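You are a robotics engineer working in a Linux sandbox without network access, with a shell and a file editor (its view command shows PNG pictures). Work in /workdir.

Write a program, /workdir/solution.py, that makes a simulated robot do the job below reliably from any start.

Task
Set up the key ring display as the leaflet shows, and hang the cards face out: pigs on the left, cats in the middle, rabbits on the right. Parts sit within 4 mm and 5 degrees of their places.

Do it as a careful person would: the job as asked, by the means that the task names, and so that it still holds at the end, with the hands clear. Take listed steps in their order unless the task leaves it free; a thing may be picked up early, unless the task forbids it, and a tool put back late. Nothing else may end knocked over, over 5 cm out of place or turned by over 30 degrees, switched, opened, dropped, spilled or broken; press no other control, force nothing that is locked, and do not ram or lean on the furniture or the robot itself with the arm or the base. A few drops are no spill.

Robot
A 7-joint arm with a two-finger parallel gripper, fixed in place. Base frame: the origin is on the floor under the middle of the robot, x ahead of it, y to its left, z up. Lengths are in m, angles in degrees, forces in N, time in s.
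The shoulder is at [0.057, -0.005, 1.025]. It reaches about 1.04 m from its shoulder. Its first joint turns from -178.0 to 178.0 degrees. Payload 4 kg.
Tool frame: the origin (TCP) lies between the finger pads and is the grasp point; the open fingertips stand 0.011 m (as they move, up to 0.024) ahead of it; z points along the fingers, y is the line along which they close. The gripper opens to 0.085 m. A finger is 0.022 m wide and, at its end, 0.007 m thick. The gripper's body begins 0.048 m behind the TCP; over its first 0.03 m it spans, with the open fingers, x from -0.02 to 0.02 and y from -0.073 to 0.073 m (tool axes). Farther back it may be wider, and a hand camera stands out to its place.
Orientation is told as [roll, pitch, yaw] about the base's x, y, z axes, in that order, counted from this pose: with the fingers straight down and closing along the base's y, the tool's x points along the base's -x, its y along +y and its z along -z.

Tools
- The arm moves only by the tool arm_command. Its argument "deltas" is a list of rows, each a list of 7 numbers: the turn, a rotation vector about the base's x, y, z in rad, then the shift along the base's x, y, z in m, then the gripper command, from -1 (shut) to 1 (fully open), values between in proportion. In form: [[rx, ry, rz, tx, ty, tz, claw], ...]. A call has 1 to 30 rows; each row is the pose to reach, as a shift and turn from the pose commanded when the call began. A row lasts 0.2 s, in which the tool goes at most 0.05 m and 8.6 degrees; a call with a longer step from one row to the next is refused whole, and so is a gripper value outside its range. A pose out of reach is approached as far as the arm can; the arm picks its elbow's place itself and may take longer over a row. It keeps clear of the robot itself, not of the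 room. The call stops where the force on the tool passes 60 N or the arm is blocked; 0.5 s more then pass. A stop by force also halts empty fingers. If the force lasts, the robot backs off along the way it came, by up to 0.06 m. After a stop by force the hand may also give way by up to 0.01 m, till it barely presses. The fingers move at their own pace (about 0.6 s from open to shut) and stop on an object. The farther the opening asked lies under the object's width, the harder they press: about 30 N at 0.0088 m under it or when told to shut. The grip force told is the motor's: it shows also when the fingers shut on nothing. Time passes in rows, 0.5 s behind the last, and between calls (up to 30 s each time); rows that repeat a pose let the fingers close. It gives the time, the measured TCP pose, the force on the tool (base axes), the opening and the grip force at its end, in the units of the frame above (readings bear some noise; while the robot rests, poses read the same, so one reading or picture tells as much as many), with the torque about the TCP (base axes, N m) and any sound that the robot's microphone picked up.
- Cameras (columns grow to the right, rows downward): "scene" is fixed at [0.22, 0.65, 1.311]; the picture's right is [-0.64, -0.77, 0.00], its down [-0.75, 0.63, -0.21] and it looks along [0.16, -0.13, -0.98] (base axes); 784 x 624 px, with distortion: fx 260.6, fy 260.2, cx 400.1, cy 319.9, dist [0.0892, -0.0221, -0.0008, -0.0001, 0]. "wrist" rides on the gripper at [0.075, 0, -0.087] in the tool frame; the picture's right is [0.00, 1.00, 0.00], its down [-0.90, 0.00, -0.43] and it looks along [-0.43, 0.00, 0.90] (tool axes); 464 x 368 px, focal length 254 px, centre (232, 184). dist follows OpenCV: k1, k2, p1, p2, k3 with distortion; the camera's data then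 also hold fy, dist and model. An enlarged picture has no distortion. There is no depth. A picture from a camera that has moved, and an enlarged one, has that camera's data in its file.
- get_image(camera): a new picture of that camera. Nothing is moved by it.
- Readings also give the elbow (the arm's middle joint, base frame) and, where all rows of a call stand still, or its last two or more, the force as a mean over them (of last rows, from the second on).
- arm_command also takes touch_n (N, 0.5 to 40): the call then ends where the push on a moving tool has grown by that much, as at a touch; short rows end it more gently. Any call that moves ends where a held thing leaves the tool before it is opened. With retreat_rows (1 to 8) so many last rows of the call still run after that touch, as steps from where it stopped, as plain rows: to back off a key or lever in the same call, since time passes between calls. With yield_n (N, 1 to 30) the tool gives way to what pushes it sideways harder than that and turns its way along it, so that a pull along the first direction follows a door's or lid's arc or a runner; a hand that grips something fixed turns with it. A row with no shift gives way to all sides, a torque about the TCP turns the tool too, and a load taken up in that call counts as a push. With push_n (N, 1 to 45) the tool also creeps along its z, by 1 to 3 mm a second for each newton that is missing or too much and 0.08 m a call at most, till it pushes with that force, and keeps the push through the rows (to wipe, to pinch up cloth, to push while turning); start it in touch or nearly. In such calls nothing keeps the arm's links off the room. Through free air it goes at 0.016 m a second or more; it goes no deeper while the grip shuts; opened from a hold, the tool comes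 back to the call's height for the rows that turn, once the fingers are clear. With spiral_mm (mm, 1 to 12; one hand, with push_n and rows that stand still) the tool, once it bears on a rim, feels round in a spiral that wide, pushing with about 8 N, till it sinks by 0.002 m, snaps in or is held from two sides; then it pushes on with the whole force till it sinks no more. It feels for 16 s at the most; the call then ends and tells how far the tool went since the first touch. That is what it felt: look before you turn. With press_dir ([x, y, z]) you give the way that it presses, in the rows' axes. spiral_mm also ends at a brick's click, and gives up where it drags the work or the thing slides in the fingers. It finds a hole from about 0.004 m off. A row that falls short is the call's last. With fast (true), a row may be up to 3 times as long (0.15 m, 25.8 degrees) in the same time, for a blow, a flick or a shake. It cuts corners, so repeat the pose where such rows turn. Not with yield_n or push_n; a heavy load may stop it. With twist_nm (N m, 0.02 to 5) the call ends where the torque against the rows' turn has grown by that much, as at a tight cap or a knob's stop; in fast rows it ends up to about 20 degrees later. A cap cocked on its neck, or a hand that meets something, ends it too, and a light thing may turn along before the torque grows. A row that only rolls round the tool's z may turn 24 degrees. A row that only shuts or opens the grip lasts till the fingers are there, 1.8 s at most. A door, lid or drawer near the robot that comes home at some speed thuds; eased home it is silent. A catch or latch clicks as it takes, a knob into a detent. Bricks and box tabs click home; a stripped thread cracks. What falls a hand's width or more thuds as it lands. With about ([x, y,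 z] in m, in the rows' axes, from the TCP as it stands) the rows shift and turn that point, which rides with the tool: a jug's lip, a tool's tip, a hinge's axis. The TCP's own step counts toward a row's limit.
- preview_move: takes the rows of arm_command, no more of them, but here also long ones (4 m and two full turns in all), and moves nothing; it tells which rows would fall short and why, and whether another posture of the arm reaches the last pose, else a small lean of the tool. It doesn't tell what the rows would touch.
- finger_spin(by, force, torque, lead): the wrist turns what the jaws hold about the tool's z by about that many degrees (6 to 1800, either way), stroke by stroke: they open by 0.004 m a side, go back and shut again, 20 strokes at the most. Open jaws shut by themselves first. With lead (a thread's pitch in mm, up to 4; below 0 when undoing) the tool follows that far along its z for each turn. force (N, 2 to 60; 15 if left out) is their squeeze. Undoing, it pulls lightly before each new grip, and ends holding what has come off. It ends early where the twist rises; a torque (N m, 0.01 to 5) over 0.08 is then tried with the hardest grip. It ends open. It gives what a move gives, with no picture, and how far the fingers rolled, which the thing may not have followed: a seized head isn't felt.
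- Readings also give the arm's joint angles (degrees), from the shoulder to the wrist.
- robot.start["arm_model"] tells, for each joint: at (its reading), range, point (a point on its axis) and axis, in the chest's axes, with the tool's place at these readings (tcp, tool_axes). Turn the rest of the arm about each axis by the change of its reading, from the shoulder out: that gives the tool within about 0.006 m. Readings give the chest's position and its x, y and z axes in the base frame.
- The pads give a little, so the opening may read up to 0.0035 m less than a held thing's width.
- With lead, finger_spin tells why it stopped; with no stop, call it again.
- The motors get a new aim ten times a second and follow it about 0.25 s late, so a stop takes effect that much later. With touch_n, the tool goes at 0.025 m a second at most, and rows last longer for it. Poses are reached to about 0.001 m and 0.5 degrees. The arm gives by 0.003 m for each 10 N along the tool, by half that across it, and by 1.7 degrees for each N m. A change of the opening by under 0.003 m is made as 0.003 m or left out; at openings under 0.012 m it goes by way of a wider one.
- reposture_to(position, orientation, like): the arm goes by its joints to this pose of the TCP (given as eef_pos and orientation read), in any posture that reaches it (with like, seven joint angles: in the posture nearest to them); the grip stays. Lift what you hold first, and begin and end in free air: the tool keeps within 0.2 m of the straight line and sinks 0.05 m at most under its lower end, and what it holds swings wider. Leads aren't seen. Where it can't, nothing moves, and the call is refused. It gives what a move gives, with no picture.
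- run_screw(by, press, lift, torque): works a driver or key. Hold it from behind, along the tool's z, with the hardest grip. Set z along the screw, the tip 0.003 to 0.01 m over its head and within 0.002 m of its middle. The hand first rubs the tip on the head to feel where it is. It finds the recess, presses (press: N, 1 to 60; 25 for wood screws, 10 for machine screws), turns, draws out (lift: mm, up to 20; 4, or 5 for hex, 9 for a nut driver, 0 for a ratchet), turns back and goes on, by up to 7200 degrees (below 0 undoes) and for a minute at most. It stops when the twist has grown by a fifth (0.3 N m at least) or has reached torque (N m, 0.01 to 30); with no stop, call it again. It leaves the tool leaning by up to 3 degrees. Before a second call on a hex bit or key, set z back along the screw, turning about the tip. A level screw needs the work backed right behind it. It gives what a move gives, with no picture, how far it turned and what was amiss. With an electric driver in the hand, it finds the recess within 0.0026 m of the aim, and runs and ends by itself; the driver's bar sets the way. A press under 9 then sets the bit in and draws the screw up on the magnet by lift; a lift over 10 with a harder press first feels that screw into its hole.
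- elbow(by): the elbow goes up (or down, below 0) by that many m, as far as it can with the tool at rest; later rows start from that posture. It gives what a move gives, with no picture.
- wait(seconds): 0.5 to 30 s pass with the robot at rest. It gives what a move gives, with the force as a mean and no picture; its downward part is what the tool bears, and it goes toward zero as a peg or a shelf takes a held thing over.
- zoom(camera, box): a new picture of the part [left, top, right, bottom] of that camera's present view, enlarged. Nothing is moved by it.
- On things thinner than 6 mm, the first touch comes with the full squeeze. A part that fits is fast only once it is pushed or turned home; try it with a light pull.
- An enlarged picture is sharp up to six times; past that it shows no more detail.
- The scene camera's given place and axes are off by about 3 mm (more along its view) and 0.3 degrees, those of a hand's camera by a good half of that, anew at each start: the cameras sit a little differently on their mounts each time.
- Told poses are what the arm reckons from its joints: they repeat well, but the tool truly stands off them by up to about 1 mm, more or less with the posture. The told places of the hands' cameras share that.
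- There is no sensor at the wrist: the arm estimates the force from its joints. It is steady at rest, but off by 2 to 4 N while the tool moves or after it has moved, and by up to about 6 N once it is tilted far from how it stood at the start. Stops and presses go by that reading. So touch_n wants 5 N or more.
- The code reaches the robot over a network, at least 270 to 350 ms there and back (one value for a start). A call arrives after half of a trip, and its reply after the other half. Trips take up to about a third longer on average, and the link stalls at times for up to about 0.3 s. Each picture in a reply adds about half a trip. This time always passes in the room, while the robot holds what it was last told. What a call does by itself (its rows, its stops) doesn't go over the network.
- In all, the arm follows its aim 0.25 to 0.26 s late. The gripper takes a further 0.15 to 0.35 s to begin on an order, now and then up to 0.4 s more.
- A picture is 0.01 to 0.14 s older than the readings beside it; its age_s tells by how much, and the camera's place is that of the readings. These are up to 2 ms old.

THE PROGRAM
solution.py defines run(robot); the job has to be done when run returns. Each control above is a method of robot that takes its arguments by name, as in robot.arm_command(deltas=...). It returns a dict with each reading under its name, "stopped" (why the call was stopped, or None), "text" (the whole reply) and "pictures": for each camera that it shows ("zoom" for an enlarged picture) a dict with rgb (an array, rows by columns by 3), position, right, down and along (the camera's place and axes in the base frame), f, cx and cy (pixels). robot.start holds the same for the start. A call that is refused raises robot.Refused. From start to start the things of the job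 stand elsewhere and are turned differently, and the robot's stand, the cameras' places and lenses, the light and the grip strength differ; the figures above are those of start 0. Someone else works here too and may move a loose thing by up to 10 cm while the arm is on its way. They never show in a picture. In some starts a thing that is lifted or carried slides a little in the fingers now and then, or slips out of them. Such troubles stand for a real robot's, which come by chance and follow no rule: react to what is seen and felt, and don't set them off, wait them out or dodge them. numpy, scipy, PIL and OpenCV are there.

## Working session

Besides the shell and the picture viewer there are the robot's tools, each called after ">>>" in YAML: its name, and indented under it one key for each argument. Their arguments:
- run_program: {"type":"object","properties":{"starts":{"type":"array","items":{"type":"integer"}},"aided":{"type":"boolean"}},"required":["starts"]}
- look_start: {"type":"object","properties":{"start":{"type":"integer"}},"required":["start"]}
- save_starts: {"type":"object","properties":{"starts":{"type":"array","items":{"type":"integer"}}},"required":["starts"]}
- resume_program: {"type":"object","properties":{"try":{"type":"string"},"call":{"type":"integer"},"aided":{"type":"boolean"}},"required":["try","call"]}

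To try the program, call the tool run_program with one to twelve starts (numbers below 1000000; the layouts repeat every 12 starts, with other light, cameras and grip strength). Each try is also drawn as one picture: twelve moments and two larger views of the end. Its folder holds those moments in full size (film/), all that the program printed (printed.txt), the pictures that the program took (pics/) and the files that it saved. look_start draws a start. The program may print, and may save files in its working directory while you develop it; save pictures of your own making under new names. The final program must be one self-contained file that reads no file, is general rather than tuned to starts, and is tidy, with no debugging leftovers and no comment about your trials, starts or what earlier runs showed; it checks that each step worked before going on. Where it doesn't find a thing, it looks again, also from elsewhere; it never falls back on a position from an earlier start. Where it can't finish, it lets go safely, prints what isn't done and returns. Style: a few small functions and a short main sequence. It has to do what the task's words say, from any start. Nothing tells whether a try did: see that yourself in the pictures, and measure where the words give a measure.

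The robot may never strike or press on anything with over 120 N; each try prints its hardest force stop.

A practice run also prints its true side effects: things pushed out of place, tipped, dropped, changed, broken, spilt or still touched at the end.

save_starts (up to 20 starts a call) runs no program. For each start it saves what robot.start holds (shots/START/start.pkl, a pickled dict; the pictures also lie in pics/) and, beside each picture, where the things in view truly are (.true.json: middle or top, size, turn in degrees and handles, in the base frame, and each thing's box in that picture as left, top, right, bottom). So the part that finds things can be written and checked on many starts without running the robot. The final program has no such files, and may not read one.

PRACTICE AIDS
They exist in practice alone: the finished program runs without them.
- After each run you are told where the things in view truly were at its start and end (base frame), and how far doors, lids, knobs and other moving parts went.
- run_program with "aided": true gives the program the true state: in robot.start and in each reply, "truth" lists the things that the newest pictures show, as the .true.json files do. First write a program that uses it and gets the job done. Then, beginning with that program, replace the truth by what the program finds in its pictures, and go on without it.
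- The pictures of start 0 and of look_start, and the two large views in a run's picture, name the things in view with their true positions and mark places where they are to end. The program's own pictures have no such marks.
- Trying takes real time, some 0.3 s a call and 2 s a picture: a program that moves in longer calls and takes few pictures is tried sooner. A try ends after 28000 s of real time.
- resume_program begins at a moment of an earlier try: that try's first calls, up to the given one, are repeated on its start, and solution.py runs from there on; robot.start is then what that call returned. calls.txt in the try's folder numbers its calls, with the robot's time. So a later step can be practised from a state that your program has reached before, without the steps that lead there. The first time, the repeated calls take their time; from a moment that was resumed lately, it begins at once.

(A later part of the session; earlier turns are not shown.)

```bash
cd /workdir; cat src/k_handle.py
```

```text
# ---------------------------------------------------------------- handling

GOOD_ENOUGH = 5.0
LIGHT_SQUEEZE = 2.2 * MM
LOOSE = 2 * MM
DROP = 3.5 * MM


class Handler:
    """Picks things up and puts them in their places."""

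    def __init__(self, eyes):
        self.eyes, self.arm, self.camera, self.bench = eyes, eyes.arm, eyes.camera, eyes.bench
        self.width, self.misses = OPEN, {}

    def plan_pick(self, things, goals):
        """The thing, grip, tool pose and posture with which one of the things gets to a goal best, and whether it
        gets there in one go; or None."""
        best = (np.inf, None)
        for with_rests in (False, True):
            for thing in things:
                ways = options(self.bench, self.camera, thing, place_of(self.bench, thing), GRIPS[thing.kind], False)
                if ways.costs.min() < best[0]:
                    between = rests(self.bench, thing) if with_rests else []
                    _, onward, postures, direct = stages(self.bench, self.camera, thing, goals, between)
                    costs, tools, joints = ways.best(postures, with_rests)
                    k = (costs + onward).argmin()
                    plan = thing, GRIPS[thing.kind][k], tools[k], joints[k], direct[k]
                    best = min(best, (costs[k] + onward[k], plan), key=itemgetter(0))
            if best[0] < GOOD_ENOUGH:
                break
        return best[1]

    def plan_put(self, goals, rests_only):
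        """The best place to go on to with the held thing as it sits in the fingers, and the tool pose there."""
        thing, grip = self.arm.held, Grip(inv(self.arm.hold), self.width, 0)
        for with_rests in (False, True):
            between = rests(self.bench, thing) if with_rests else []
            ways = [options(self.bench, self.camera, thing, replace(place, drop=DROP), [grip], True) for place in goals + between]
            costs, tools, _ = zip(*[way.best(self.arm.joints, with_rests) for way in ways])
            costs = np.ravel(costs) + np.minimum(stages(self.bench, self.camera, thing, goals, between)[0], 50)
            costs[:len(goals)] += np.inf if rests_only else 0
            if costs.min() < GOOD_ENOUGH:
                break
        if np.isinf(costs.min()):
            raise Trouble(f"there is no place for the {thing.kind.shape.name} as it is held")
        return (goals + between)[costs.argmin()], tools[costs.argmin()][0]

    def pick(self, thing, grip, tool, posture):
        """Take a thing and lift it out. Nothing is taken where a close look shows that the grip won't do."""
        arm, bench = self.arm, self.bench
        (back,), (lifted,) = hand_way(place_of(bench, thing), tool[None])
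        arm.fingers(grip.width + PLAY)
        arm.travel(back[-1], bench.obstacles(), [tool, lifted[-1]], posture)
        relative, views = inv(thing.pose) @ tool, []
        for mm in (0.7, 0.5) if self.eyes.check_store(thing) else (3, 1):
            moved = self.eyes.sight(thing, views, mm)
            place, planned, tool = place_of(bench, thing), tool, thing.pose @ relative
            if moved > 8 * MM or np.isinf(hand_costs(bench, thing, place, tool[None], [grip.width], False)[0]):
                bench.failures.append(planned)
                return
            tool = shift(-Z * min(self.misses.get(thing, 0), 3) * 0.6 * MM) @ tool
            arm.go(tool @ at(z=-28))
        if grip.width + PLAY > OPEN:
            tool = self.scoop(thing.pose, grip.width, tool)
        if not (arm.feel(tool, tool[:3, 2], 4 * MM) or apart(arm.tool, tool)[0] < 3 * MM) or not self.grasp(thing, grip):
            self.misses[thing] = self.misses.get(thing, 0) + 1
            self.withdraw(thing.kind)
            raise Trouble(f"the {thing.kind.shape.name} could not be taken")
        if arm.line(shift(place.out * (place.depth + HANDLING[thing.kind].lift * MM)) @ arm.tool, 8 * MM):
            raise Trouble(f"the {thing.kind.shape.name} did not come out")
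        self.eyes.check_hold()

    def scoop(self, T, width, tool):
        """Get the fingers round a board at T that is nearly as wide as they open: lean the hand so that one finger
        goes down first, push the board flush with it, and let the other down. Gives the tool pose for the grip then."""
        inward, up = T[:3, 2] * np.copysign(1, T[2, 2]), T[:3, 1] * -np.sign(T[:3, 1] @ tool[:3, 2])
        edge = facing(up, np.cross(inward, up), origin(T) - inward * width / 2)
        poses = [edge @ at(y=over, z=height) @ turn(X, lean) @ inv(edge) @ tool
                 for over, height, lean in ((-3, 20, 7), (-3, 7, 7), (2.5, 7, 7), (4, 7, 0), (4.3, 0, 0))]
        self.arm.go(poses[0])
        self.arm.follow(np.concatenate([straight(A, B, 2 * MM, 1) for A, B in zip(poses, poses[1:])]), touch_n=10)
        return poses[-1]

    def grasp(self, thing, grip):
        """Close the fingers on a thing. Gives whether they hold it."""
        self.width = grip.width
        self.arm.fingers(grip.width - HANDLING[thing.kind].squeeze * MM)
        if -4 * MM < self.arm.width - grip.width < 2.5 * MM and self.arm.reply["gripper_force"] > 2:
            seen = inv(self.arm.tool) @ Place(thing.kind, thing.pose).turned_like(self.arm.tool @ inv(grip.pose))
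            thing.pose = self.arm.tool @ nudged(inv(grip.pose), step_between(inv(grip.pose), seen) * [0, 1, 0, 1, 0, 1])
            self.arm.gripped = self.arm.width
            self.arm.take(thing)
        return self.arm.held is thing

    def withdraw(self, kind, *first):
        """Go on through any poses given, let go, and draw the hand back, all without a pause."""
        arm, last = self.arm, first[-1] if first else self.arm.tool
        poses = np.array([*first, last, last, last, *straight(last, last @ at(z=-HANDLING[kind].back), 8 * MM)])
        arm.held = None
        arm.rows(step_between(arm.tool, poses), np.where(np.arange(len(poses)) > len(first), self.width + PLAY, arm.asked))

    def tool_at(self, place, gap):
        """The tool pose with which the held thing is out of the mouth of a place by gap."""
        return shift((place.depth + gap) * place.out) @ place.turned_like(self.arm.tool @ self.arm.hold) @ inv(self.arm.hold)

    def short_of(self, place):
        """How far the held thing still has to go into a place."""
        return (origin(self.arm.tool @ self.arm.hold) - origin(place.pose)) @ place.out

    def lower(self, place, aside):
        """Bring the held thing into a place, feeling its way. Gives whether it got there, or so deep into a socket that
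        it will sink there by itself."""
        legs = [(-5 * MM, MM)] * (place.depth > 0.012) + [(4 * MM - place.depth, 4 * MM)] * (not 0 < place.depth <= 0.012)
        legs += [(-place.depth - HANDLING[place.kind].press * MM, MM)]
        all(self.arm.feel(shift(aside) @ self.tool_at(place, gap), -place.out, 1.2 * pace) for gap, pace in legs)
        deep = place.depth - 0.011 if place.out[2] > 0.9 else 0
        return self.short_of(place) < (max(min(0.45 * place.depth, 5 * MM), deep) if place.mouths else 0.01)

    def slide(self, place, aside):
        """Let the held panel down its grooves, with a light grip that keeps it from jamming. Gives whether it got so
        near its seat that it will sink there by itself."""
        entered = self.arm.feel(shift(aside) @ self.tool_at(place, -14 * MM), -place.out, 1.8 * MM)
        if self.eyes.check_hold() < 3 * MM and entered:
            self.arm.fingers(self.width - 3 * MM)
            self.arm.feel(shift(aside) @ self.tool_at(place, -place.depth - 3 * MM), -place.out, 3 * MM, 9)
        return self.short_of(place) < 0.02

    def leant_on(self, place, stood):
        """How far the display has been pushed back from where a place stood. It gives way before the arm feels it."""
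        self.eyes.follow_place(place)
        FITLOG(None, 'push left %.1f yield %.1f' % (self.short_of(place) / MM, (stood - origin(place.pose)) @ place.out / MM), *[0] * 5)
        return (stood - origin(place.pose)) @ place.out

    def on_rim(self, place, stood):
        """Whether the held peg has stayed out of its hole."""
        return self.leant_on(place, stood) > 1.1 * MM or self.short_of(place) > 9.2 * MM

    def thread(self, place, aside):
        """Start the held card on its peg, and bring it on if neither gives way. Gives whether it got there."""
        followed = replace(place)
        self.eyes.follow_place(followed)
        self.arm.line(shift(aside) @ self.tool_at(place, -5 * MM), 1.5 * MM, touch_n=12)
        return (self.leant_on(followed, origin(followed.pose)) < 2 * MM and self.eyes.check_hold() < 3 * MM
                and self.lower(place, aside))

    def wiggle(self, place):
        """Circle with the held peg against the rim of its hole, widest the way that the camera judges worst."""
        closing, share = self.arm.tool[:3, 1], np.linspace([0], [1], 17)[1:]
        circles = 2.4 * np.sin(4 * np.pi * share) * unit(np.cross(closing, place.out)) + np.cos(4 * np.pi * share) * closing
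        self.arm.follow(shift(np.sin(np.pi * share) ** 0.5 * circles * MM) @ self.arm.tool)

    def push(self, place, aside):
        """Start the held peg in its hole; one that is held by its end, with a light grip that lets it turn into line.
        Gives whether it has gone in."""
        started = shift(aside) @ self.tool_at(place, -4 * MM)
        if abs(origin(inv(self.arm.hold) @ shift(Z * fingertip(self.width)))[2]) > 15 * MM:
            self.arm.fingers(self.width - LIGHT_SQUEEZE)
        self.eyes.follow_place(place)
        stood = origin(place.pose)
        self.arm.line(started, 2 * MM, touch_n=12)
        if self.on_rim(place, stood):
            self.wiggle(place)
            return not self.on_rim(place, stood)
        return True

    def way_home(self, place, tool, left):
        """Tool poses that push a peg on by what is left of its way, and a little more."""
        return straight(tool, shift(-(left + MM) * place.out) @ tool, 2.5 * MM)

    def reseat(self, step):
        """Take a peg that has worked loose by its tip, raise that into line with the hole, and push it home again."""
        arm, peg, place = self.arm, self.bench.placed[step], located(self.bench, step)
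        costs, tools, _ = options(self.bench, self.camera, peg, place, GRIPS[PEG], True).best()
        if np.isinf(costs.min()):
            raise Trouble("a loose peg can't be reached")
        self.width, relative = GRIPS[PEG][costs.argmin()].width, inv(place.pose) @ tools[costs.argmin()]
        arm.fingers(self.width + PLAY)
        arm.travel(place.pose @ relative @ at(z=-40), self.eyes.obstacles(), [place.pose @ relative])
        self.eyes.follow_place(place)
        if (out := self.eyes.gauge(peg, place)) is None:
            return
        arm.go(shift(origin(peg.pose @ at(z=25)) - origin(place.pose @ at(z=25))) @ place.pose @ relative, 8 * MM)
        arm.fingers(self.width - LIGHT_SQUEEZE)
        in_line = place.pose @ at(y=-1, z=out / MM) @ relative
        self.withdraw(PEG, *straight(arm.tool, in_line, 2.5 * MM), *self.way_home(place, in_line, out))
        peg.pose = place.rest

    def firm_pegs(self):
        """Push home the pegs that two looks show to be well out, the worst first: one that has just been seen so,
        and those under cards, which creep out while the display is leant on. Gives whether there were any."""
        placed = self.bench.placed
        suspects = [step for step in placed if step.kind is PEG and apart(placed[step].pose, located(self.bench, step).rest)[0] > LOOSE]
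        first = self.eyes.looseness(suspects + [step.mouths[0][0] for step in placed if step.kind in CARDS])
        second = self.eyes.looseness([step for step in first if first[step] > LOOSE])
        loose = [step for step in second if first[step] + second[step] > 2 * LOOSE]
        for step in sorted(loose, key=lambda step: -first[step] - second[step]):
            self.reseat(step)
        return bool(loose)

    def insert(self, place, miss):
        """Try to bring the held thing into a place and let it go there, aiming so far to the side that the camera
        judges worst. Gives whether it went in."""
        aside = miss * unit(np.cross(self.arm.tool[:3, 1], place.out) + 0.25 * rng.normal(size=3))
        aside -= (aside @ place.out) * place.out
        if place.mouths:
            self.arm.go(shift(aside) @ self.tool_at(place, 9 * MM))
            self.eyes.check_hold()
            self.arm.go(shift(aside) @ self.tool_at(place, 4 * MM))
        firm, pushed = self.arm.asked, place.kind is PEG and place.drawn in STEPS
        enter = {PEG: self.push, PANEL: self.slide, **dict.fromkeys(CARDS, self.thread)} if place.drawn in STEPS else {}
        if enter.get(place.kind, self.lower)(place, aside):
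            self.withdraw(place.kind, *self.way_home(place, self.arm.tool, self.short_of(place)) if pushed else [])
        elif self.arm.asked != firm:
            self.arm.fingers(firm)
        return not self.arm.held

    def put(self, place, tool):
        """Set the held thing into a place. It stays in the hand where it has slid so that the way has to be planned anew."""
        arm, thing, hold = self.arm, self.arm.held, self.arm.hold
        (back,), (lifted,) = hand_way(place, tool[None])
        arm.travel(lifted[-1], self.eyes.obstacles(), [tool, back[-1]])
        if self.eyes.check_hold() > 4 * MM:
            return
        for miss in np.array([0, 1.3, -1.3, 0.3, 2.6, -2.6] if place.mouths else [0]) * MM:
            self.eyes.check_mouths(place)
            if self.insert(place, miss):
                break
            arm.line(self.tool_at(place, HANDLING[thing.kind].lift * MM), 5 * MM)
            if thing.kind in MARKS and apart(arm.hold, hold)[1] > 7:
                raise Trouble(f"the {thing.kind.shape.name} has turned in the fingers")
        else:
            raise Trouble(f"the {thing.kind.shape.name} did not go in")
        self.eyes.check_seat(thing, place)

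    @contextmanager
    def trying(self, tool):
        """Note the tool pose of a step that fails, so that another one is preferred from then on."""
        try:
            yield
        except Trouble as trouble:
            self.bench.failures += [tool] * (not isinstance(trouble, Slipped))
            raise

    def bring(self, things, goals, to_last_rest=False):
        """Take one of the things to one of the goals, by way of rests if need be, or only to where it can go on from
        in one go. A doubtful thing does not go into the display. Gives the thing, or None if none can be gripped."""
        arm = self.arm
        for turn_number in range(14):
            if arm.held:
                things = [arm.held]
                place, tool = self.plan_put(goals, to_last_rest or arm.held.doubtful and goals[0].drawn in STEPS)
                with self.trying(tool):
                    self.put(place, tool)
                if place in goals and not arm.held:
                    return things[0]
                continue
            for thing in things:
                if thing.doubtful:
                    self.eyes.read(thing)
            plan = self.plan_pick(things, goals)
            if not plan:
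                return None
            thing, grip, tool, posture, direct = plan
            if direct and to_last_rest:
                return thing
            with self.trying(tool):
                self.pick(thing, grip, tool, posture)
            self.bench.failures += [tool] * (turn_number > 4)
        raise Trouble(f"the {things[0].kind.shape.name} does not get to its place")

    def park(self, thing, shunned=NO_BOXES):
        """Put a thing out of the way. Gives whether that could be done."""
        places = rests(self.bench, thing, shunned)
        return bool(places and self.bring([thing], places))

    def set_down(self, thing):
        """Lower the held thing onto the freest spot of the board, however it sits in the fingers, and let go."""
        arm, bench = self.arm, self.bench
        tools = products(bench.frame @ SPOTS[::2], SPINS[::3], facing(-Z, X))
        tools = shift(Z * (bench.frame[2, 3] - apply(tools[0] @ arm.boxes(), CORNERS)[..., 2].min())) @ tools
        worth = clearance(tools[:, None] @ arm.boxes(), bench.boxes(thing), 0.06) - 0.02 * efforts(tools[:, None])[1].min(1)
        worth -= 0.1 * norm(origin(tools) - origin(bench.frame), axis=1)
        for tool in tools[np.argsort(-worth)[:8]]:
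            if arm.reach(shift(0.05 * Z) @ tool, self.eyes.obstacles(), [tool]):
                arm.feel(shift(-0.03 * Z) @ tool, -Z, 3 * MM)
                self.withdraw(thing.kind)
                bench.things.remove(thing)
                return

    def shove(self, thing, count=1500):
        """Draw a thing into the open with the shut fingertips pressed on it. Gives whether there is a way."""
        arm, bench = self.arm, self.bench
        points, areas = surface_of(thing, 999)
        points = points[unit(areas)[:, 2] > 0.6]
        if place_of(bench, thing).mouths or not len(points):
            return False
        tools = facing(rng.normal(size=(count, 3)) * 0.35 - Z, rng.normal(size=(count, 3)), rng.choice(points, count))
        moves = shift(rng.normal(size=(count, 1, 3)) * [0.05, 0.05, 0] * np.linspace([0], [1], 7))
        tools = tools @ shift(-Z * fingertip(0))
        ways = np.concatenate([(tools @ at(z=-50))[:, None], moves @ tools[:, None]], 1)
        room = clearance((moves[:, :, None] @ thing.boxes).reshape(count * 7, -1, 4, 4), bench.boxes(thing), 0.05).reshape(count, -1)
        ends = origin(moves[:, -1] @ thing.pose)
        worth = room[:, -1] - 0.2 * norm(ends - origin(plinth_goal(bench) @ at(y=-100)), axis=1) - 0.3 * norm(origin(tools) - origin(thing.pose), axis=1)
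        worth[(room.min(1) < min(room[0, 0], 0.01) - 2 * MM) | ~within(bench.frame @ box(1000, (-150, 300), 2000), ends)] = -np.inf
        hands = (ways[:, :, None] @ hand_boxes(0)).reshape(count, -1, 4, 4)
        display = all_boxes([part for part in bench.placed.values() if part.kind is not PLINTH])
        worth[(clearance(hands, bench.boxes(thing)) < 2 * MM) | (clearance(hands, display) < 0.012)] = -np.inf
        worth -= 0.01 * efforts(ways[:, [0, 1, -1]], bench.obstacles(thing))[1].min(1)
        if np.isinf(worth.max()):
            return False
        above, first, *_, last = ways[worth.argmax()]
        arm.fingers(0)
        arm.travel(above, bench.obstacles(), [first, last])
        arm.feel(shift(-5 * MM * Z) @ first, unit(origin(first) - origin(above)), 3 * MM, 5)
        arm.line(shift(origin(last) - origin(first)) @ arm.tool, 5 * MM, push_n=5, press_dir=[0, 0, -1])
        arm.line(arm.tool @ at(z=-50), 10 * MM)
        thing.pose = shift((origin(last) - origin(first)) / 2) @ thing.pose
        if not self.eyes.examine(thing):
            raise Trouble(f"the {thing.kind.shape.name} has gone astray")
        return True

    def free(self, things, goal):
        """Move away a loose neighbour that keeps the hand from these things or from their goal, or else shove one of them."""
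        bench, bodies = self.bench, np.concatenate([all_boxes(things), goal.pose @ goal.kind.shape.boxes])
        zones = shift(np.array([origin(thing.pose) for thing in (*things, goal)])) @ box(160, 160, 400)
        others = [other for other in bench.loose(GRIPS) if other not in things and clearance(other.boxes[None], zones)[0] < 0]
        others.sort(key=lambda other: clearance(other.boxes[None], bodies, 0.1)[0])
        everything, bench.things = bench.things, [thing for thing in bench.things if thing not in others]
        culprits = others if others and self.plan_pick(things, [goal]) else []
        bench.things = everything
        nearest = sorted(things, key=lambda thing: apart(thing.pose, goal.pose)[0])
        if not (any(self.park(other, zones) for other in culprits) or any(map(self.shove, culprits + nearest))):
            raise Trouble(f"the {things[0].kind.shape.name} can't be reached")

    def fetch(self, things, step, to_last_rest=False):
        """Bring one of the things to a step's place, and clear the way if need be. Gives that thing."""
        for _ in range(6):
            things, goal = [thing for thing in things if thing in self.bench.things], located(self.bench, step)
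            if not things:
                raise Trouble(f"a {step.kind.shape.name} is not to be seen")
            if brought := self.bring(things, [goal], to_last_rest):
                return brought
            self.free(things, goal)
        raise Trouble(f"the {step.kind.shape.name} can't be reached")

    def lay_out_cards(self):
        """Turn the stray cards so that each can be hung in one go: once cards hang, work on the bench loosens their pegs."""
        for step in FIRST_CARDS:
            for card in self.bench.loose([step.kind]):
                if not place_of(self.bench, card).mouths:
                    self.fetch([card], step, to_last_rest=True)

    def carry_out(self, step):
        """Do one step of the leaflet."""
        if step is FIRST_CARDS[0]:
            self.lay_out_cards()
        self.bench.placed[step] = self.fetch(self.bench.loose([step.kind]), step)
```

```bash
cd /workdir; cat src/i_plan.py
```

```text
# ---------------------------------------------------------------- places

@dataclass(eq=False)
class Place:
    """A pose for a part: the way out of it, how deep the part is in, the mouths (holder, point) it goes into, how it
    sags once let go, and how far it may drop. As drawn, it is told in the axes of its base, and a holder is the place
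    of an earlier part."""
    kind: Kind
    pose: np.ndarray
    out: np.ndarray = field(default_factory=Z.copy)
    depth: float = 0.0
    mouths: list = field(default_factory=list)
    base: Kind = PLINTH
    drawn: "Place" = None
    risk: float = 0.0
    sag: np.ndarray = field(default_factory=EYE.copy)
    drop: float = 0.0

    @property
    def rest(self):
        return self.pose @ self.sag

    def points(self):
        return np.array([origin(holder.pose @ shift(point)) for holder, point in self.mouths])

    def way(self, *gaps):
        """Poses of the part when it is out of the mouth by these gaps."""
        return shift((self.depth + np.array(gaps))[:, None] * self.out) @ self.pose

    def turned_like(self, T):
        """Of the poses that are the same as this one, the nearest to T."""
        poses = self.pose @ self.kind.same
        return poses[apart(poses, T)[1].argmin()]

    def has(self, thing, roughly=False):
        distance, angle = (8 * MM, 15) if roughly or self.kind in CARDS else (5 * MM, 9)
        off, askew = apart(self.rest @ self.kind.same, thing.pose)
        return thing.kind is self.kind and ((off < distance) & (askew < angle + 7.5 * (len(self.kind.same) > 1))).any()


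def sagging(out=0.0, aside=0.0):
    """How a peg lies in its hole: the lower the more mm it is out, and so many degrees aside."""
    return at(y=-0.4, z=-13) @ turn(X, 6 + 1.35 * out + (out / 3.6) ** 7) @ turn(Y, aside) @ at(z=13 + out)


def leaflet_steps():
    """The parts' places on the plinth in the leaflet's order; a mouth names the step that set its holder."""
    steps = [Place(PLINTH, EYE)]
    posts = [Place(POST, at(s * 110, 12.5, 102) @ turn(Z, 90 + 90 * s), Z, 24 * MM, [(steps[0], (s * 110, 12.5, 15))])
             for s in (-1, 1)]
    grooves = [(post, (s * 103, 12.5, 213)) for s, post in zip((-1, 1), posts)]
    panels = [Place(PANEL, at(0, 12.5, foot + 42), Z, (213 - foot) * MM, grooves) for foot in (15, 99)]
    steps += [*posts, *panels, Place(HEADER, at(0, 12.5, 209), Z, 30 * MM, grooves)]
    steps += [Place(FINIAL, at(s * 114.5, 12.5, 225.8), Z, 8.2 * MM, [(post, (s * 114.5, 12.5, 213))])
              for s, post in zip((-1, 1), posts)]
    for panel, height in zip(panels, (85, 169)):
        holes = at(np.array(COLUMNS), 5, height) @ turn(X, 78)
        pegs = [Place(PEG, hole @ at(z=13), hole[:3, 2], 12 * MM, [(panel, origin(hole) / MM)], sag=sagging()) for hole in holes]
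        tips = [peg.rest @ at(z=25) @ turn(X, -4.7) for peg in pegs]
        steps += pegs + [Place(kind, shift(origin(tip @ at(z=-21))) @ turn(X, 3) @ at(z=-26.3), tip[:3, 2], 22.8 * MM,
                               [(peg, origin(tip) / MM)], sag=at(z=-1)) for kind, peg, tip in zip(CARDS, pegs, tips)]
    return steps


def slots(kind):
    """The places for a kind of part in its holder. A board is hard to get back in, or else stands there on end."""
    holder, poses, depth = SLOTS[kind]
    top = origin(holder.shape.boxes[0])[2] * 2
    return [Place(kind, T, Z, depth * MM, [(Place(holder, EYE), (origin(T) * [1, 1, 0] + top * Z) / MM)], holder,
                  risk=0.3 if holder is not RACK else 3 if T[2, 2] > 0.9 else 1.5) for T in poses]


SPOTS = products(at(x=np.arange(-400, 401, 25)), at(y=np.arange(-130, 131, 26)))
STEPS = leaflet_steps()
FIRST_CARDS = [step for step in STEPS if step.kind in CARDS][:len(CARDS)]
STORES = [place for kind in SLOTS for place in slots(kind)]


def located(bench, drawn):
    """A drawn place as its base now stands, moved to where its mouths have been seen."""
    base = level(bench.one(drawn.base).pose)
    place = replace(drawn, pose=base @ drawn.pose, out=base[:3, :3] @ drawn.out, mouths=[], drawn=drawn)
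    holders = [bench.placed.get(earlier) if earlier.mouths else bench.one(earlier.kind) for earlier, _ in drawn.mouths]
    if holders and None not in holders:
        points = np.array([point for _, point in drawn.mouths]) * MM
        place.mouths = [(holder, origin(inv(earlier.rest) @ shift(point)))
                        for holder, (earlier, _), point in zip(holders, drawn.mouths, points)]
        seen, points = place.points(), apply(base, points)
        twist = turn(Z, heading(seen[-1] - seen[0]) - heading(points[-1] - points[0]))
        place.pose = shift(seen.mean(0)) @ twist @ shift(-points.mean(0)) @ place.pose
    return place


def places_for(bench, kind, drawn):
    return [located(bench, place) for place in drawn if place.kind is kind and bench.all(place.base)]


def place_of(bench, thing):
    """Where a thing is, and how it comes out of there."""
    for place in places_for(bench, thing.kind, STEPS[1:] + STORES):
        sunk = (origin(thing.pose) - origin(place.pose)) @ place.out
        if -0.01 < sunk < place.depth and any(Place(thing.kind, shift(sunk * place.out) @ place.pose @ T).has(thing, True)
                                              for T in thing.kind.alike):
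            upright = thing.pose[:3, :3] @ np.round(place.out @ thing.pose[:3, :3])
            return replace(place, pose=thing.pose, out=upright if place.out[2] > 0.9 else place.out, depth=place.depth - sunk)
    lifts = np.arange(25) * 0.01
    clear = clearance(shift(lifts[:, None] * Z)[:, None] @ thing.boxes, bench.boxes(thing)) > -3 * MM
    return Place(thing.kind, thing.pose, depth=lifts[clear.argmax()])


def topples(kind, T):
    """Whether a thing that is let go on the board at this pose falls over: a card that leans back sinks onto its back."""
    return kind in CARDS and -0.9 < T[2, 1] < -0.2


def landing(kind, T, share=1.0):
    """Where a thing that is let go on the board comes to lie, or is after that share of its way there."""
    if not topples(kind, T):
        return T
    foot = T @ at(z=-38 * np.sign(T[2, 2]))
    return nudged(foot, share * step_between(foot, facing(np.cross(Z, T[:3, 0]), T[:3, 0], origin(foot)))) @ inv(foot) @ T


def rests(bench, thing, shunned=NO_BOXES):
    """Free places where a thing can be put down for a while: in its holder, or on the board."""
    shunned = np.concatenate([shunned, [shift(origin(tool)) @ box(40, 40, (-100, 0)) for tool in bench.failures[-2:]] or NO_BOXES])
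    kind, others = thing.kind, np.concatenate([bench.boxes(thing), shunned])
    places = [place for place in places_for(bench, kind, STORES * (kind not in CARDS))
              if clearance(place.pose @ kind.shape.boxes[None],
                           np.concatenate([bench.boxes(thing, place.mouths[0][0]), shunned]))[0] > 4 * MM]
    spots = bench.frame @ SPOTS
    for (lie, risk), yaw in itertools.product(RESTING[kind], range(0, 360, 90)):
        lie = shift(-Z * lowest(kind.shape, lie)) @ turn(Z, yaw) @ lie
        bodies = (spots @ landing(kind, lie))[:, None] @ kind.shape.boxes
        on_board = within(bench.frame @ box(870, 320, 2000), apply(bodies[:, 0], CORNERS)).all(1)
        room = clearance(bodies, others, 0.06) * on_board
        worth = room + (room > 0.012) - 0.1 * np.abs(norm((origin(spots) - SHOULDER)[:, :2], axis=1) - 0.5)
        worth += 0.3 * np.minimum(origin(SPOTS)[:, 1] + 0.08, 0)
        places += [Place(kind, spots[k] @ lie, risk=risk) for k in [worth.argmax()] if room[k] > 0.012]
    return places


# ---------------------------------------------------------------- grips

PLAY = 7 * MM
REGRIP = 1.0


@dataclass(eq=False)
class Grip:
    """A tool pose in a part's axes, the part's width between the fingers, and how poor a hold that is."""
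    pose: np.ndarray
    width: float
    flaw: float


def grips(kind, width, closing, pinches, bite, flaw=0.0, lever=0.0, step=15, past=None):
    """Grips across a part from all round the closing axis, with the fingertips bite mm past each pinch point, or
    with their leading corner past mm behind the part's xz plane. A pinch far off the middle is poorer by lever."""
    across = facing(np.roll(closing, 1), np.roll(closing, 2)) @ HALF_TURNS[[0] if len(kind.same) > 1 else [0, 3]]
    found = []
    for pinch, way in itertools.product(pinches, products(turn(closing, np.arange(0.0, 360, step)), across)):
        T = at(*pinch) @ way @ shift(Z * (bite * MM - fingertip(width * MM)))
        if past is not None:
            T = at(y=np.sign(way[1, 2] + 1e-6) * (past - 11 * abs(way[1, 0]))) @ T
        found.append(T)
    room = clearance(np.array(found)[:, None] @ hand_boxes(width * MM)[4:], kind.shape.boxes)
    return [Grip(T, width * MM, flaw + lever * norm(origin(T @ shift(Z * 0.012)))) for T, free in zip(found, room) if free > 0]


def along(axis, values, base=(0, 0, 0)):
    return [np.array(base) + axis * value for value in values]


def card_grips(kind):
    return (grips(kind, 46, X, along(Z, (-22, -8, 6, 20)), 0, 0.8, 5, past=1.4)
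            + grips(kind, 46, X, along(Z, (-22, -8, 6, 20)), 0, 0.3, 5, past=4.5)
            + grips(kind, 46, X, along(Z, (-20, -5, 10, 22)), 0, 0.0, 5, past=8)
            + grips(kind, 76, Z, along(X, (-8, 8)), 0, 2.0, past=1.4) + grips(kind, 76, Z, along(X, (-8, 8)), 0, 1.5, past=5)
            + grips(kind, 2.3, Y, along(X, (-12, 0, 12), 28 * Z), 4, 1.0, step=30))


def peg_grips():
    """From its end; or from its side, with the fingertips or just a corner of each, or else lengthwise."""
    return ([grip for grip in grips(PEG, 8, Y, along(Z, [17]), 1) if abs(grip.pose[2, 2]) > 0.4]
            + [replace(grip, flaw=1 + 4 * abs(grip.pose[2, 2])) for grip in grips(PEG, 8, X, along(Z, (0, 14)), 0, past=3.3)]
            + grips(PEG, 50, Z, along(X, (-8, 0, 8)), 3.5, 6, step=360))


GRIPS = {
    POST: (grips(POST, 30, Y, along(Z, (-90, -45, 0, 25, 50, 75, 95)), 8, 0, 12)
           + grips(POST, 30, X, along(Z, (-90, 0, 50, 95)), 8, 1, 12)),
    PANEL: (grips(PANEL, 15, Y, along(X, range(-60, 61, 15), 28 * Z), 6, 0, 12, step=10)
            + grips(PANEL, 15, Y, itertools.product((-84, 84), [0], (-22, 22)), 6, 1.5, 12)
            + grips(PANEL, 84, Z, along(X, range(-60, 61, 30)), 0, 4, 12, past=5)),
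    HEADER: (grips(HEADER, 15, Y, [(x, 0, z) for x in range(-75, 76, 25) for z in (-12, 12)], 6, 0, 12)
             + grips(HEADER, 52, Z, along(X, range(-90, 91, 30)), 0, 0.5, 12, past=6)
             + grips(HEADER, 52, Z, along(X, range(-60, 61, 30)), 0, 1.5, 12, past=2.5)),
    FINIAL: (grips(FINIAL, 21.2, Y, [(0, 0, 0)], 6) + grips(FINIAL, 21.2, Y, [(0, 0, 3)], 6.5, 0.4)
             + grips(FINIAL, 21.2, Y, along(Z, (-3, -6)), 5, 2) + grips(FINIAL, 35.2, Z, along(X, (-5, 0, 5), -3.4 * Z), 7, 4, step=360)),
    PEG: peg_grips(),
    **{kind: card_grips(kind) for kind in CARDS}}
# How a part may be put down on the board, and how risky that is.
RESTING = {POST: [(turn(Y, -90), 0), (EYE, 0.3)], FINIAL: [(FINIAL.lies[1], 1.5)], PEG: [(FRONT, 1.5)],
           PANEL: [(EYE, 1)], HEADER: [(EYE, 0.3), (turn(Y, 90), 1), (turn(Y, -90), 1)],
           **{kind: list(zip(turn(X, np.array([104, -90, -18, -162])), (0.5, 0, 0.3, 0.5))) for kind in CARDS}}


@dataclass
class Handling:
    """How many mm under its width a thing is gripped and past its seat it is pressed, by how many mm the empty hand
    draws back and the thing is lifted out, and how far a look may correct its pose in the fingers (degrees about, and
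    mm along: the way across the line of sight, the fingers' closing line, and the line of sight) as long as so large
    a share of its outline is borne out."""
    squeeze: float = 9
    press: float = 3
    back: float = 70
    lift: float = 40
    doubt: tuple = (0.3, 0.4, 0.3, 1, 0.4, 1)
    share: float = 0.78


HANDLING = {PLINTH: Handling(), POST: Handling(),
            **dict.fromkeys((PANEL, HEADER), Handling(doubt=(0.3, 0.5, 0.3, 0.5, 0.4, 1), share=0.88)),
            FINIAL: Handling(6, 2.5, doubt=(0.1, 0.05, 0.1, 0.8, 0.3, 0.15), share=0.59),
            PEG: Handling(doubt=(0.3, 0.4, 0.3, 0.8, 0.3, 0.15)),
            **{kind: Handling(5, 0.3, 45, 26, (3, 0.4, 3, 1, 0.4, 1), 0.85) for kind in CARDS}}


def hand_way(place, tools):
    """For tool poses at a place: those with the empty hand drawn back, and those with the part lifted out."""
    handling = HANDLING[place.kind]
    back = tools[:, None] @ at(z=-handling.back * np.array([0, 0.2, 0.5, 1]))
    return back, place.way(0.01, handling.lift * MM) @ inv(place.pose) @ tools[:, None]


@dataclass
class Options:
    """For each grip, its tool poses at a place; for each of those, the arm's postures and their costs (inf: not possible)."""
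    tools: np.ndarray
    joints: np.ndarray
    costs: np.ndarray

    def best(self, near=None, with_rests=False):
        """For each grip the least cost, and its tool pose and posture. Swinging from the postures near costs too, but
        less than a regrip where there are rests, lest a thing be put back for ever to spare the swing."""
        swings = 0 if near is None else swing(self.joints, np.reshape(near, (-1, 1, 1, 7)))
        costs = self.costs + (0.9 * REGRIP * np.tanh(swings / REGRIP) if with_rests else swings)
        pick = np.arange(len(costs)), *np.unravel_index(costs.reshape(len(costs), -1).argmin(1), costs.shape[1:])
        return costs[pick], self.tools[pick[:2]], self.joints[pick]


def hand_costs(bench, thing, place, tools, widths, placing):
    """How near the hand comes to other things with these tool poses at a place, as a cost (inf: it doesn't fit)."""
    sunk = min(clearance(place.pose @ place.kind.shape.boxes[None], bench.ground())[0], 0) - place.drop
    ground, others = np.concatenate([shift(Z * sunk) @ bench.ground(), bench.frame @ WALLS, STAND]), bench.boxes(thing)
    fall = landing(place.kind, place.pose, np.linspace([0], [1], 7)) if placing and topples(place.kind, place.pose) else NO_BOXES
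    around, cost = np.concatenate([others, products(fall, place.kind.shape.boxes)]), np.zeros(len(tools))
    for width in np.unique(widths):
        these = np.flatnonzero(widths == width)
        back, lifted = hand_way(place, tools[these])
        for poses, opening, boxes, least in ((back[:, :1], width, ground, -1.2 * MM), (back, width + PLAY, around, 0.8 * MM),
                                             (lifted, width, others, 2 * MM), (back[:, :1], width + PLAY, ground, -1.2 * MM)):
            left = np.isfinite(cost[these])
            bodies = poses[left][:, :, None] @ hand_boxes(opening)
            room = clearance(bodies.reshape(-1, poses.shape[1] * bodies.shape[2], 4, 4), boxes, 6 * MM)
            cost[these[left]] += np.where(room < least, np.inf, (6 * MM - room) * (80 if boxes is ground else 150))
    return cost


def blocked(bench, thing, place):
    """Whether a loose thing lies in the way to a place in the display."""
    bodies = products(place.way(0.01, -place.depth / 2, -place.depth), place.kind.shape.boxes)
    return place.drawn in STEPS and clearance(bodies[None], bench.boxes(thing, *bench.placed.values()))[0] < MM


def options(bench, camera, thing, place, choices, placing):
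    """The ways of using each grip at a place. At the end of the reach a board may be taken with a lean of the
    hand, which it follows as the fingers close."""
    leans = np.array([0.0, -8, 8] if place.kind in (PANEL, HEADER) and not placing else [0.0])
    tools = products(place.pose, place.kind.same)[None, :, None] @ np.array([grip.pose for grip in choices])[:, None, None]
    tools = (tools @ at(z=10) @ turn(X, leans) @ at(z=-10)).reshape(-1, 4, 4)
    widths, cost = np.repeat([[grip.width, grip.flaw / 2] for grip in choices], len(tools) // len(choices), 0).T
    cost += np.resize((10 if place.mouths else 2) * (leans != 0), len(cost))
    possible = (norm(origin(tools @ shift(-HAND * Z)) - SHOULDER, axis=1) < 0.731) & (tools[:, 2, 2] < 0.1)
    these = np.flatnonzero(possible & (not placing or not blocked(bench, thing, place)))
    cost[these] += hand_costs(bench, thing, place, tools[these], widths[these], placing)
    these = these[np.isfinite(cost[these])]
    for failure in bench.failures * bool(len(these)):
        distance, angle = apart(tools[these], failure)
        cost[these] += 1.5 * (distance < 0.015) * (angle < 18)
    joints, strain = np.zeros((len(tools), 2 * len(SWIVELS), 7)), np.full((len(tools), 2 * len(SWIVELS)), np.inf)
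    if len(these):
        ends = np.concatenate([way[:, [-1, 0]] for way in hand_way(place, tools[these])], 1)
        joints[these], strain[these] = efforts(ends, bench.obstacles(thing))
    if placing and place.mouths:
        screens = bench.boxes(thing, part="screens")
        for k in np.flatnonzero(np.isfinite(strain).any(1)):
            cost[k] += blindness(camera, place, tools[k], widths[k], screens)
    return Options(*(table.reshape(len(choices), -1, *table.shape[1:]) for table in (tools, joints, cost[:, None] + strain)))


def blindness(camera, place, tool, width, screens):
    """How poorly the camera will see the mouths of a place, and the end of the part that goes in."""
    mouths = place.points()
    lifted = place.way(0.015)[0] @ inv(place.pose) @ tool
    eye, ends = origin(lifted @ camera.lens), mouths + 0.015 * place.out
    slant = np.degrees(np.arccos(unit(eye - mouths) @ place.out))
    outside = (np.abs(camera.pixels(lifted, mouths) - camera.size / 2) > camera.size / 2 - 15).any(1)
    covered = hidden(eye, ends, lifted @ hand_screens(width)) | hidden(eye, mouths + 2 * MM * place.out, screens)
    return (2 * outside + covered + 0.04 * np.maximum(np.abs(slant - 45) - 15, 0)).mean()


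def stages(bench, camera, thing, goals, between):
    """The cost of going on from each place (the goals first); and for each grip that of going on with it, the
    arm's posture at the next place, and whether that is a goal."""
    def best_at(place):
        return options(bench, camera, thing, place, GRIPS[thing.kind], True).best()[::2]

    arriving, postures = map(np.array, zip(*[best_at(place) for place in goals + between]))
    leaving = np.array([best_at(Place(thing.kind, landing(thing.kind, place.pose)))[0] if topples(thing.kind, place.pose) else costs
                        for place, costs in zip(goals + between, arriving)])
    risks = np.array([place.risk for place in goals + between])
    further = risks + np.repeat([0, np.inf], [len(goals), len(between)])
    for _ in range(3):
        onward = (arriving + further[:, None]).min(0)
        further[len(goals):] = (risks + REGRIP + (leaving + onward).min(1))[len(goals):]
    onward = arriving + further[:, None]
    best = onward.argmin(0)
    return further, onward.min(0), postures[best, np.arange(len(best))], best < len(goals)
```

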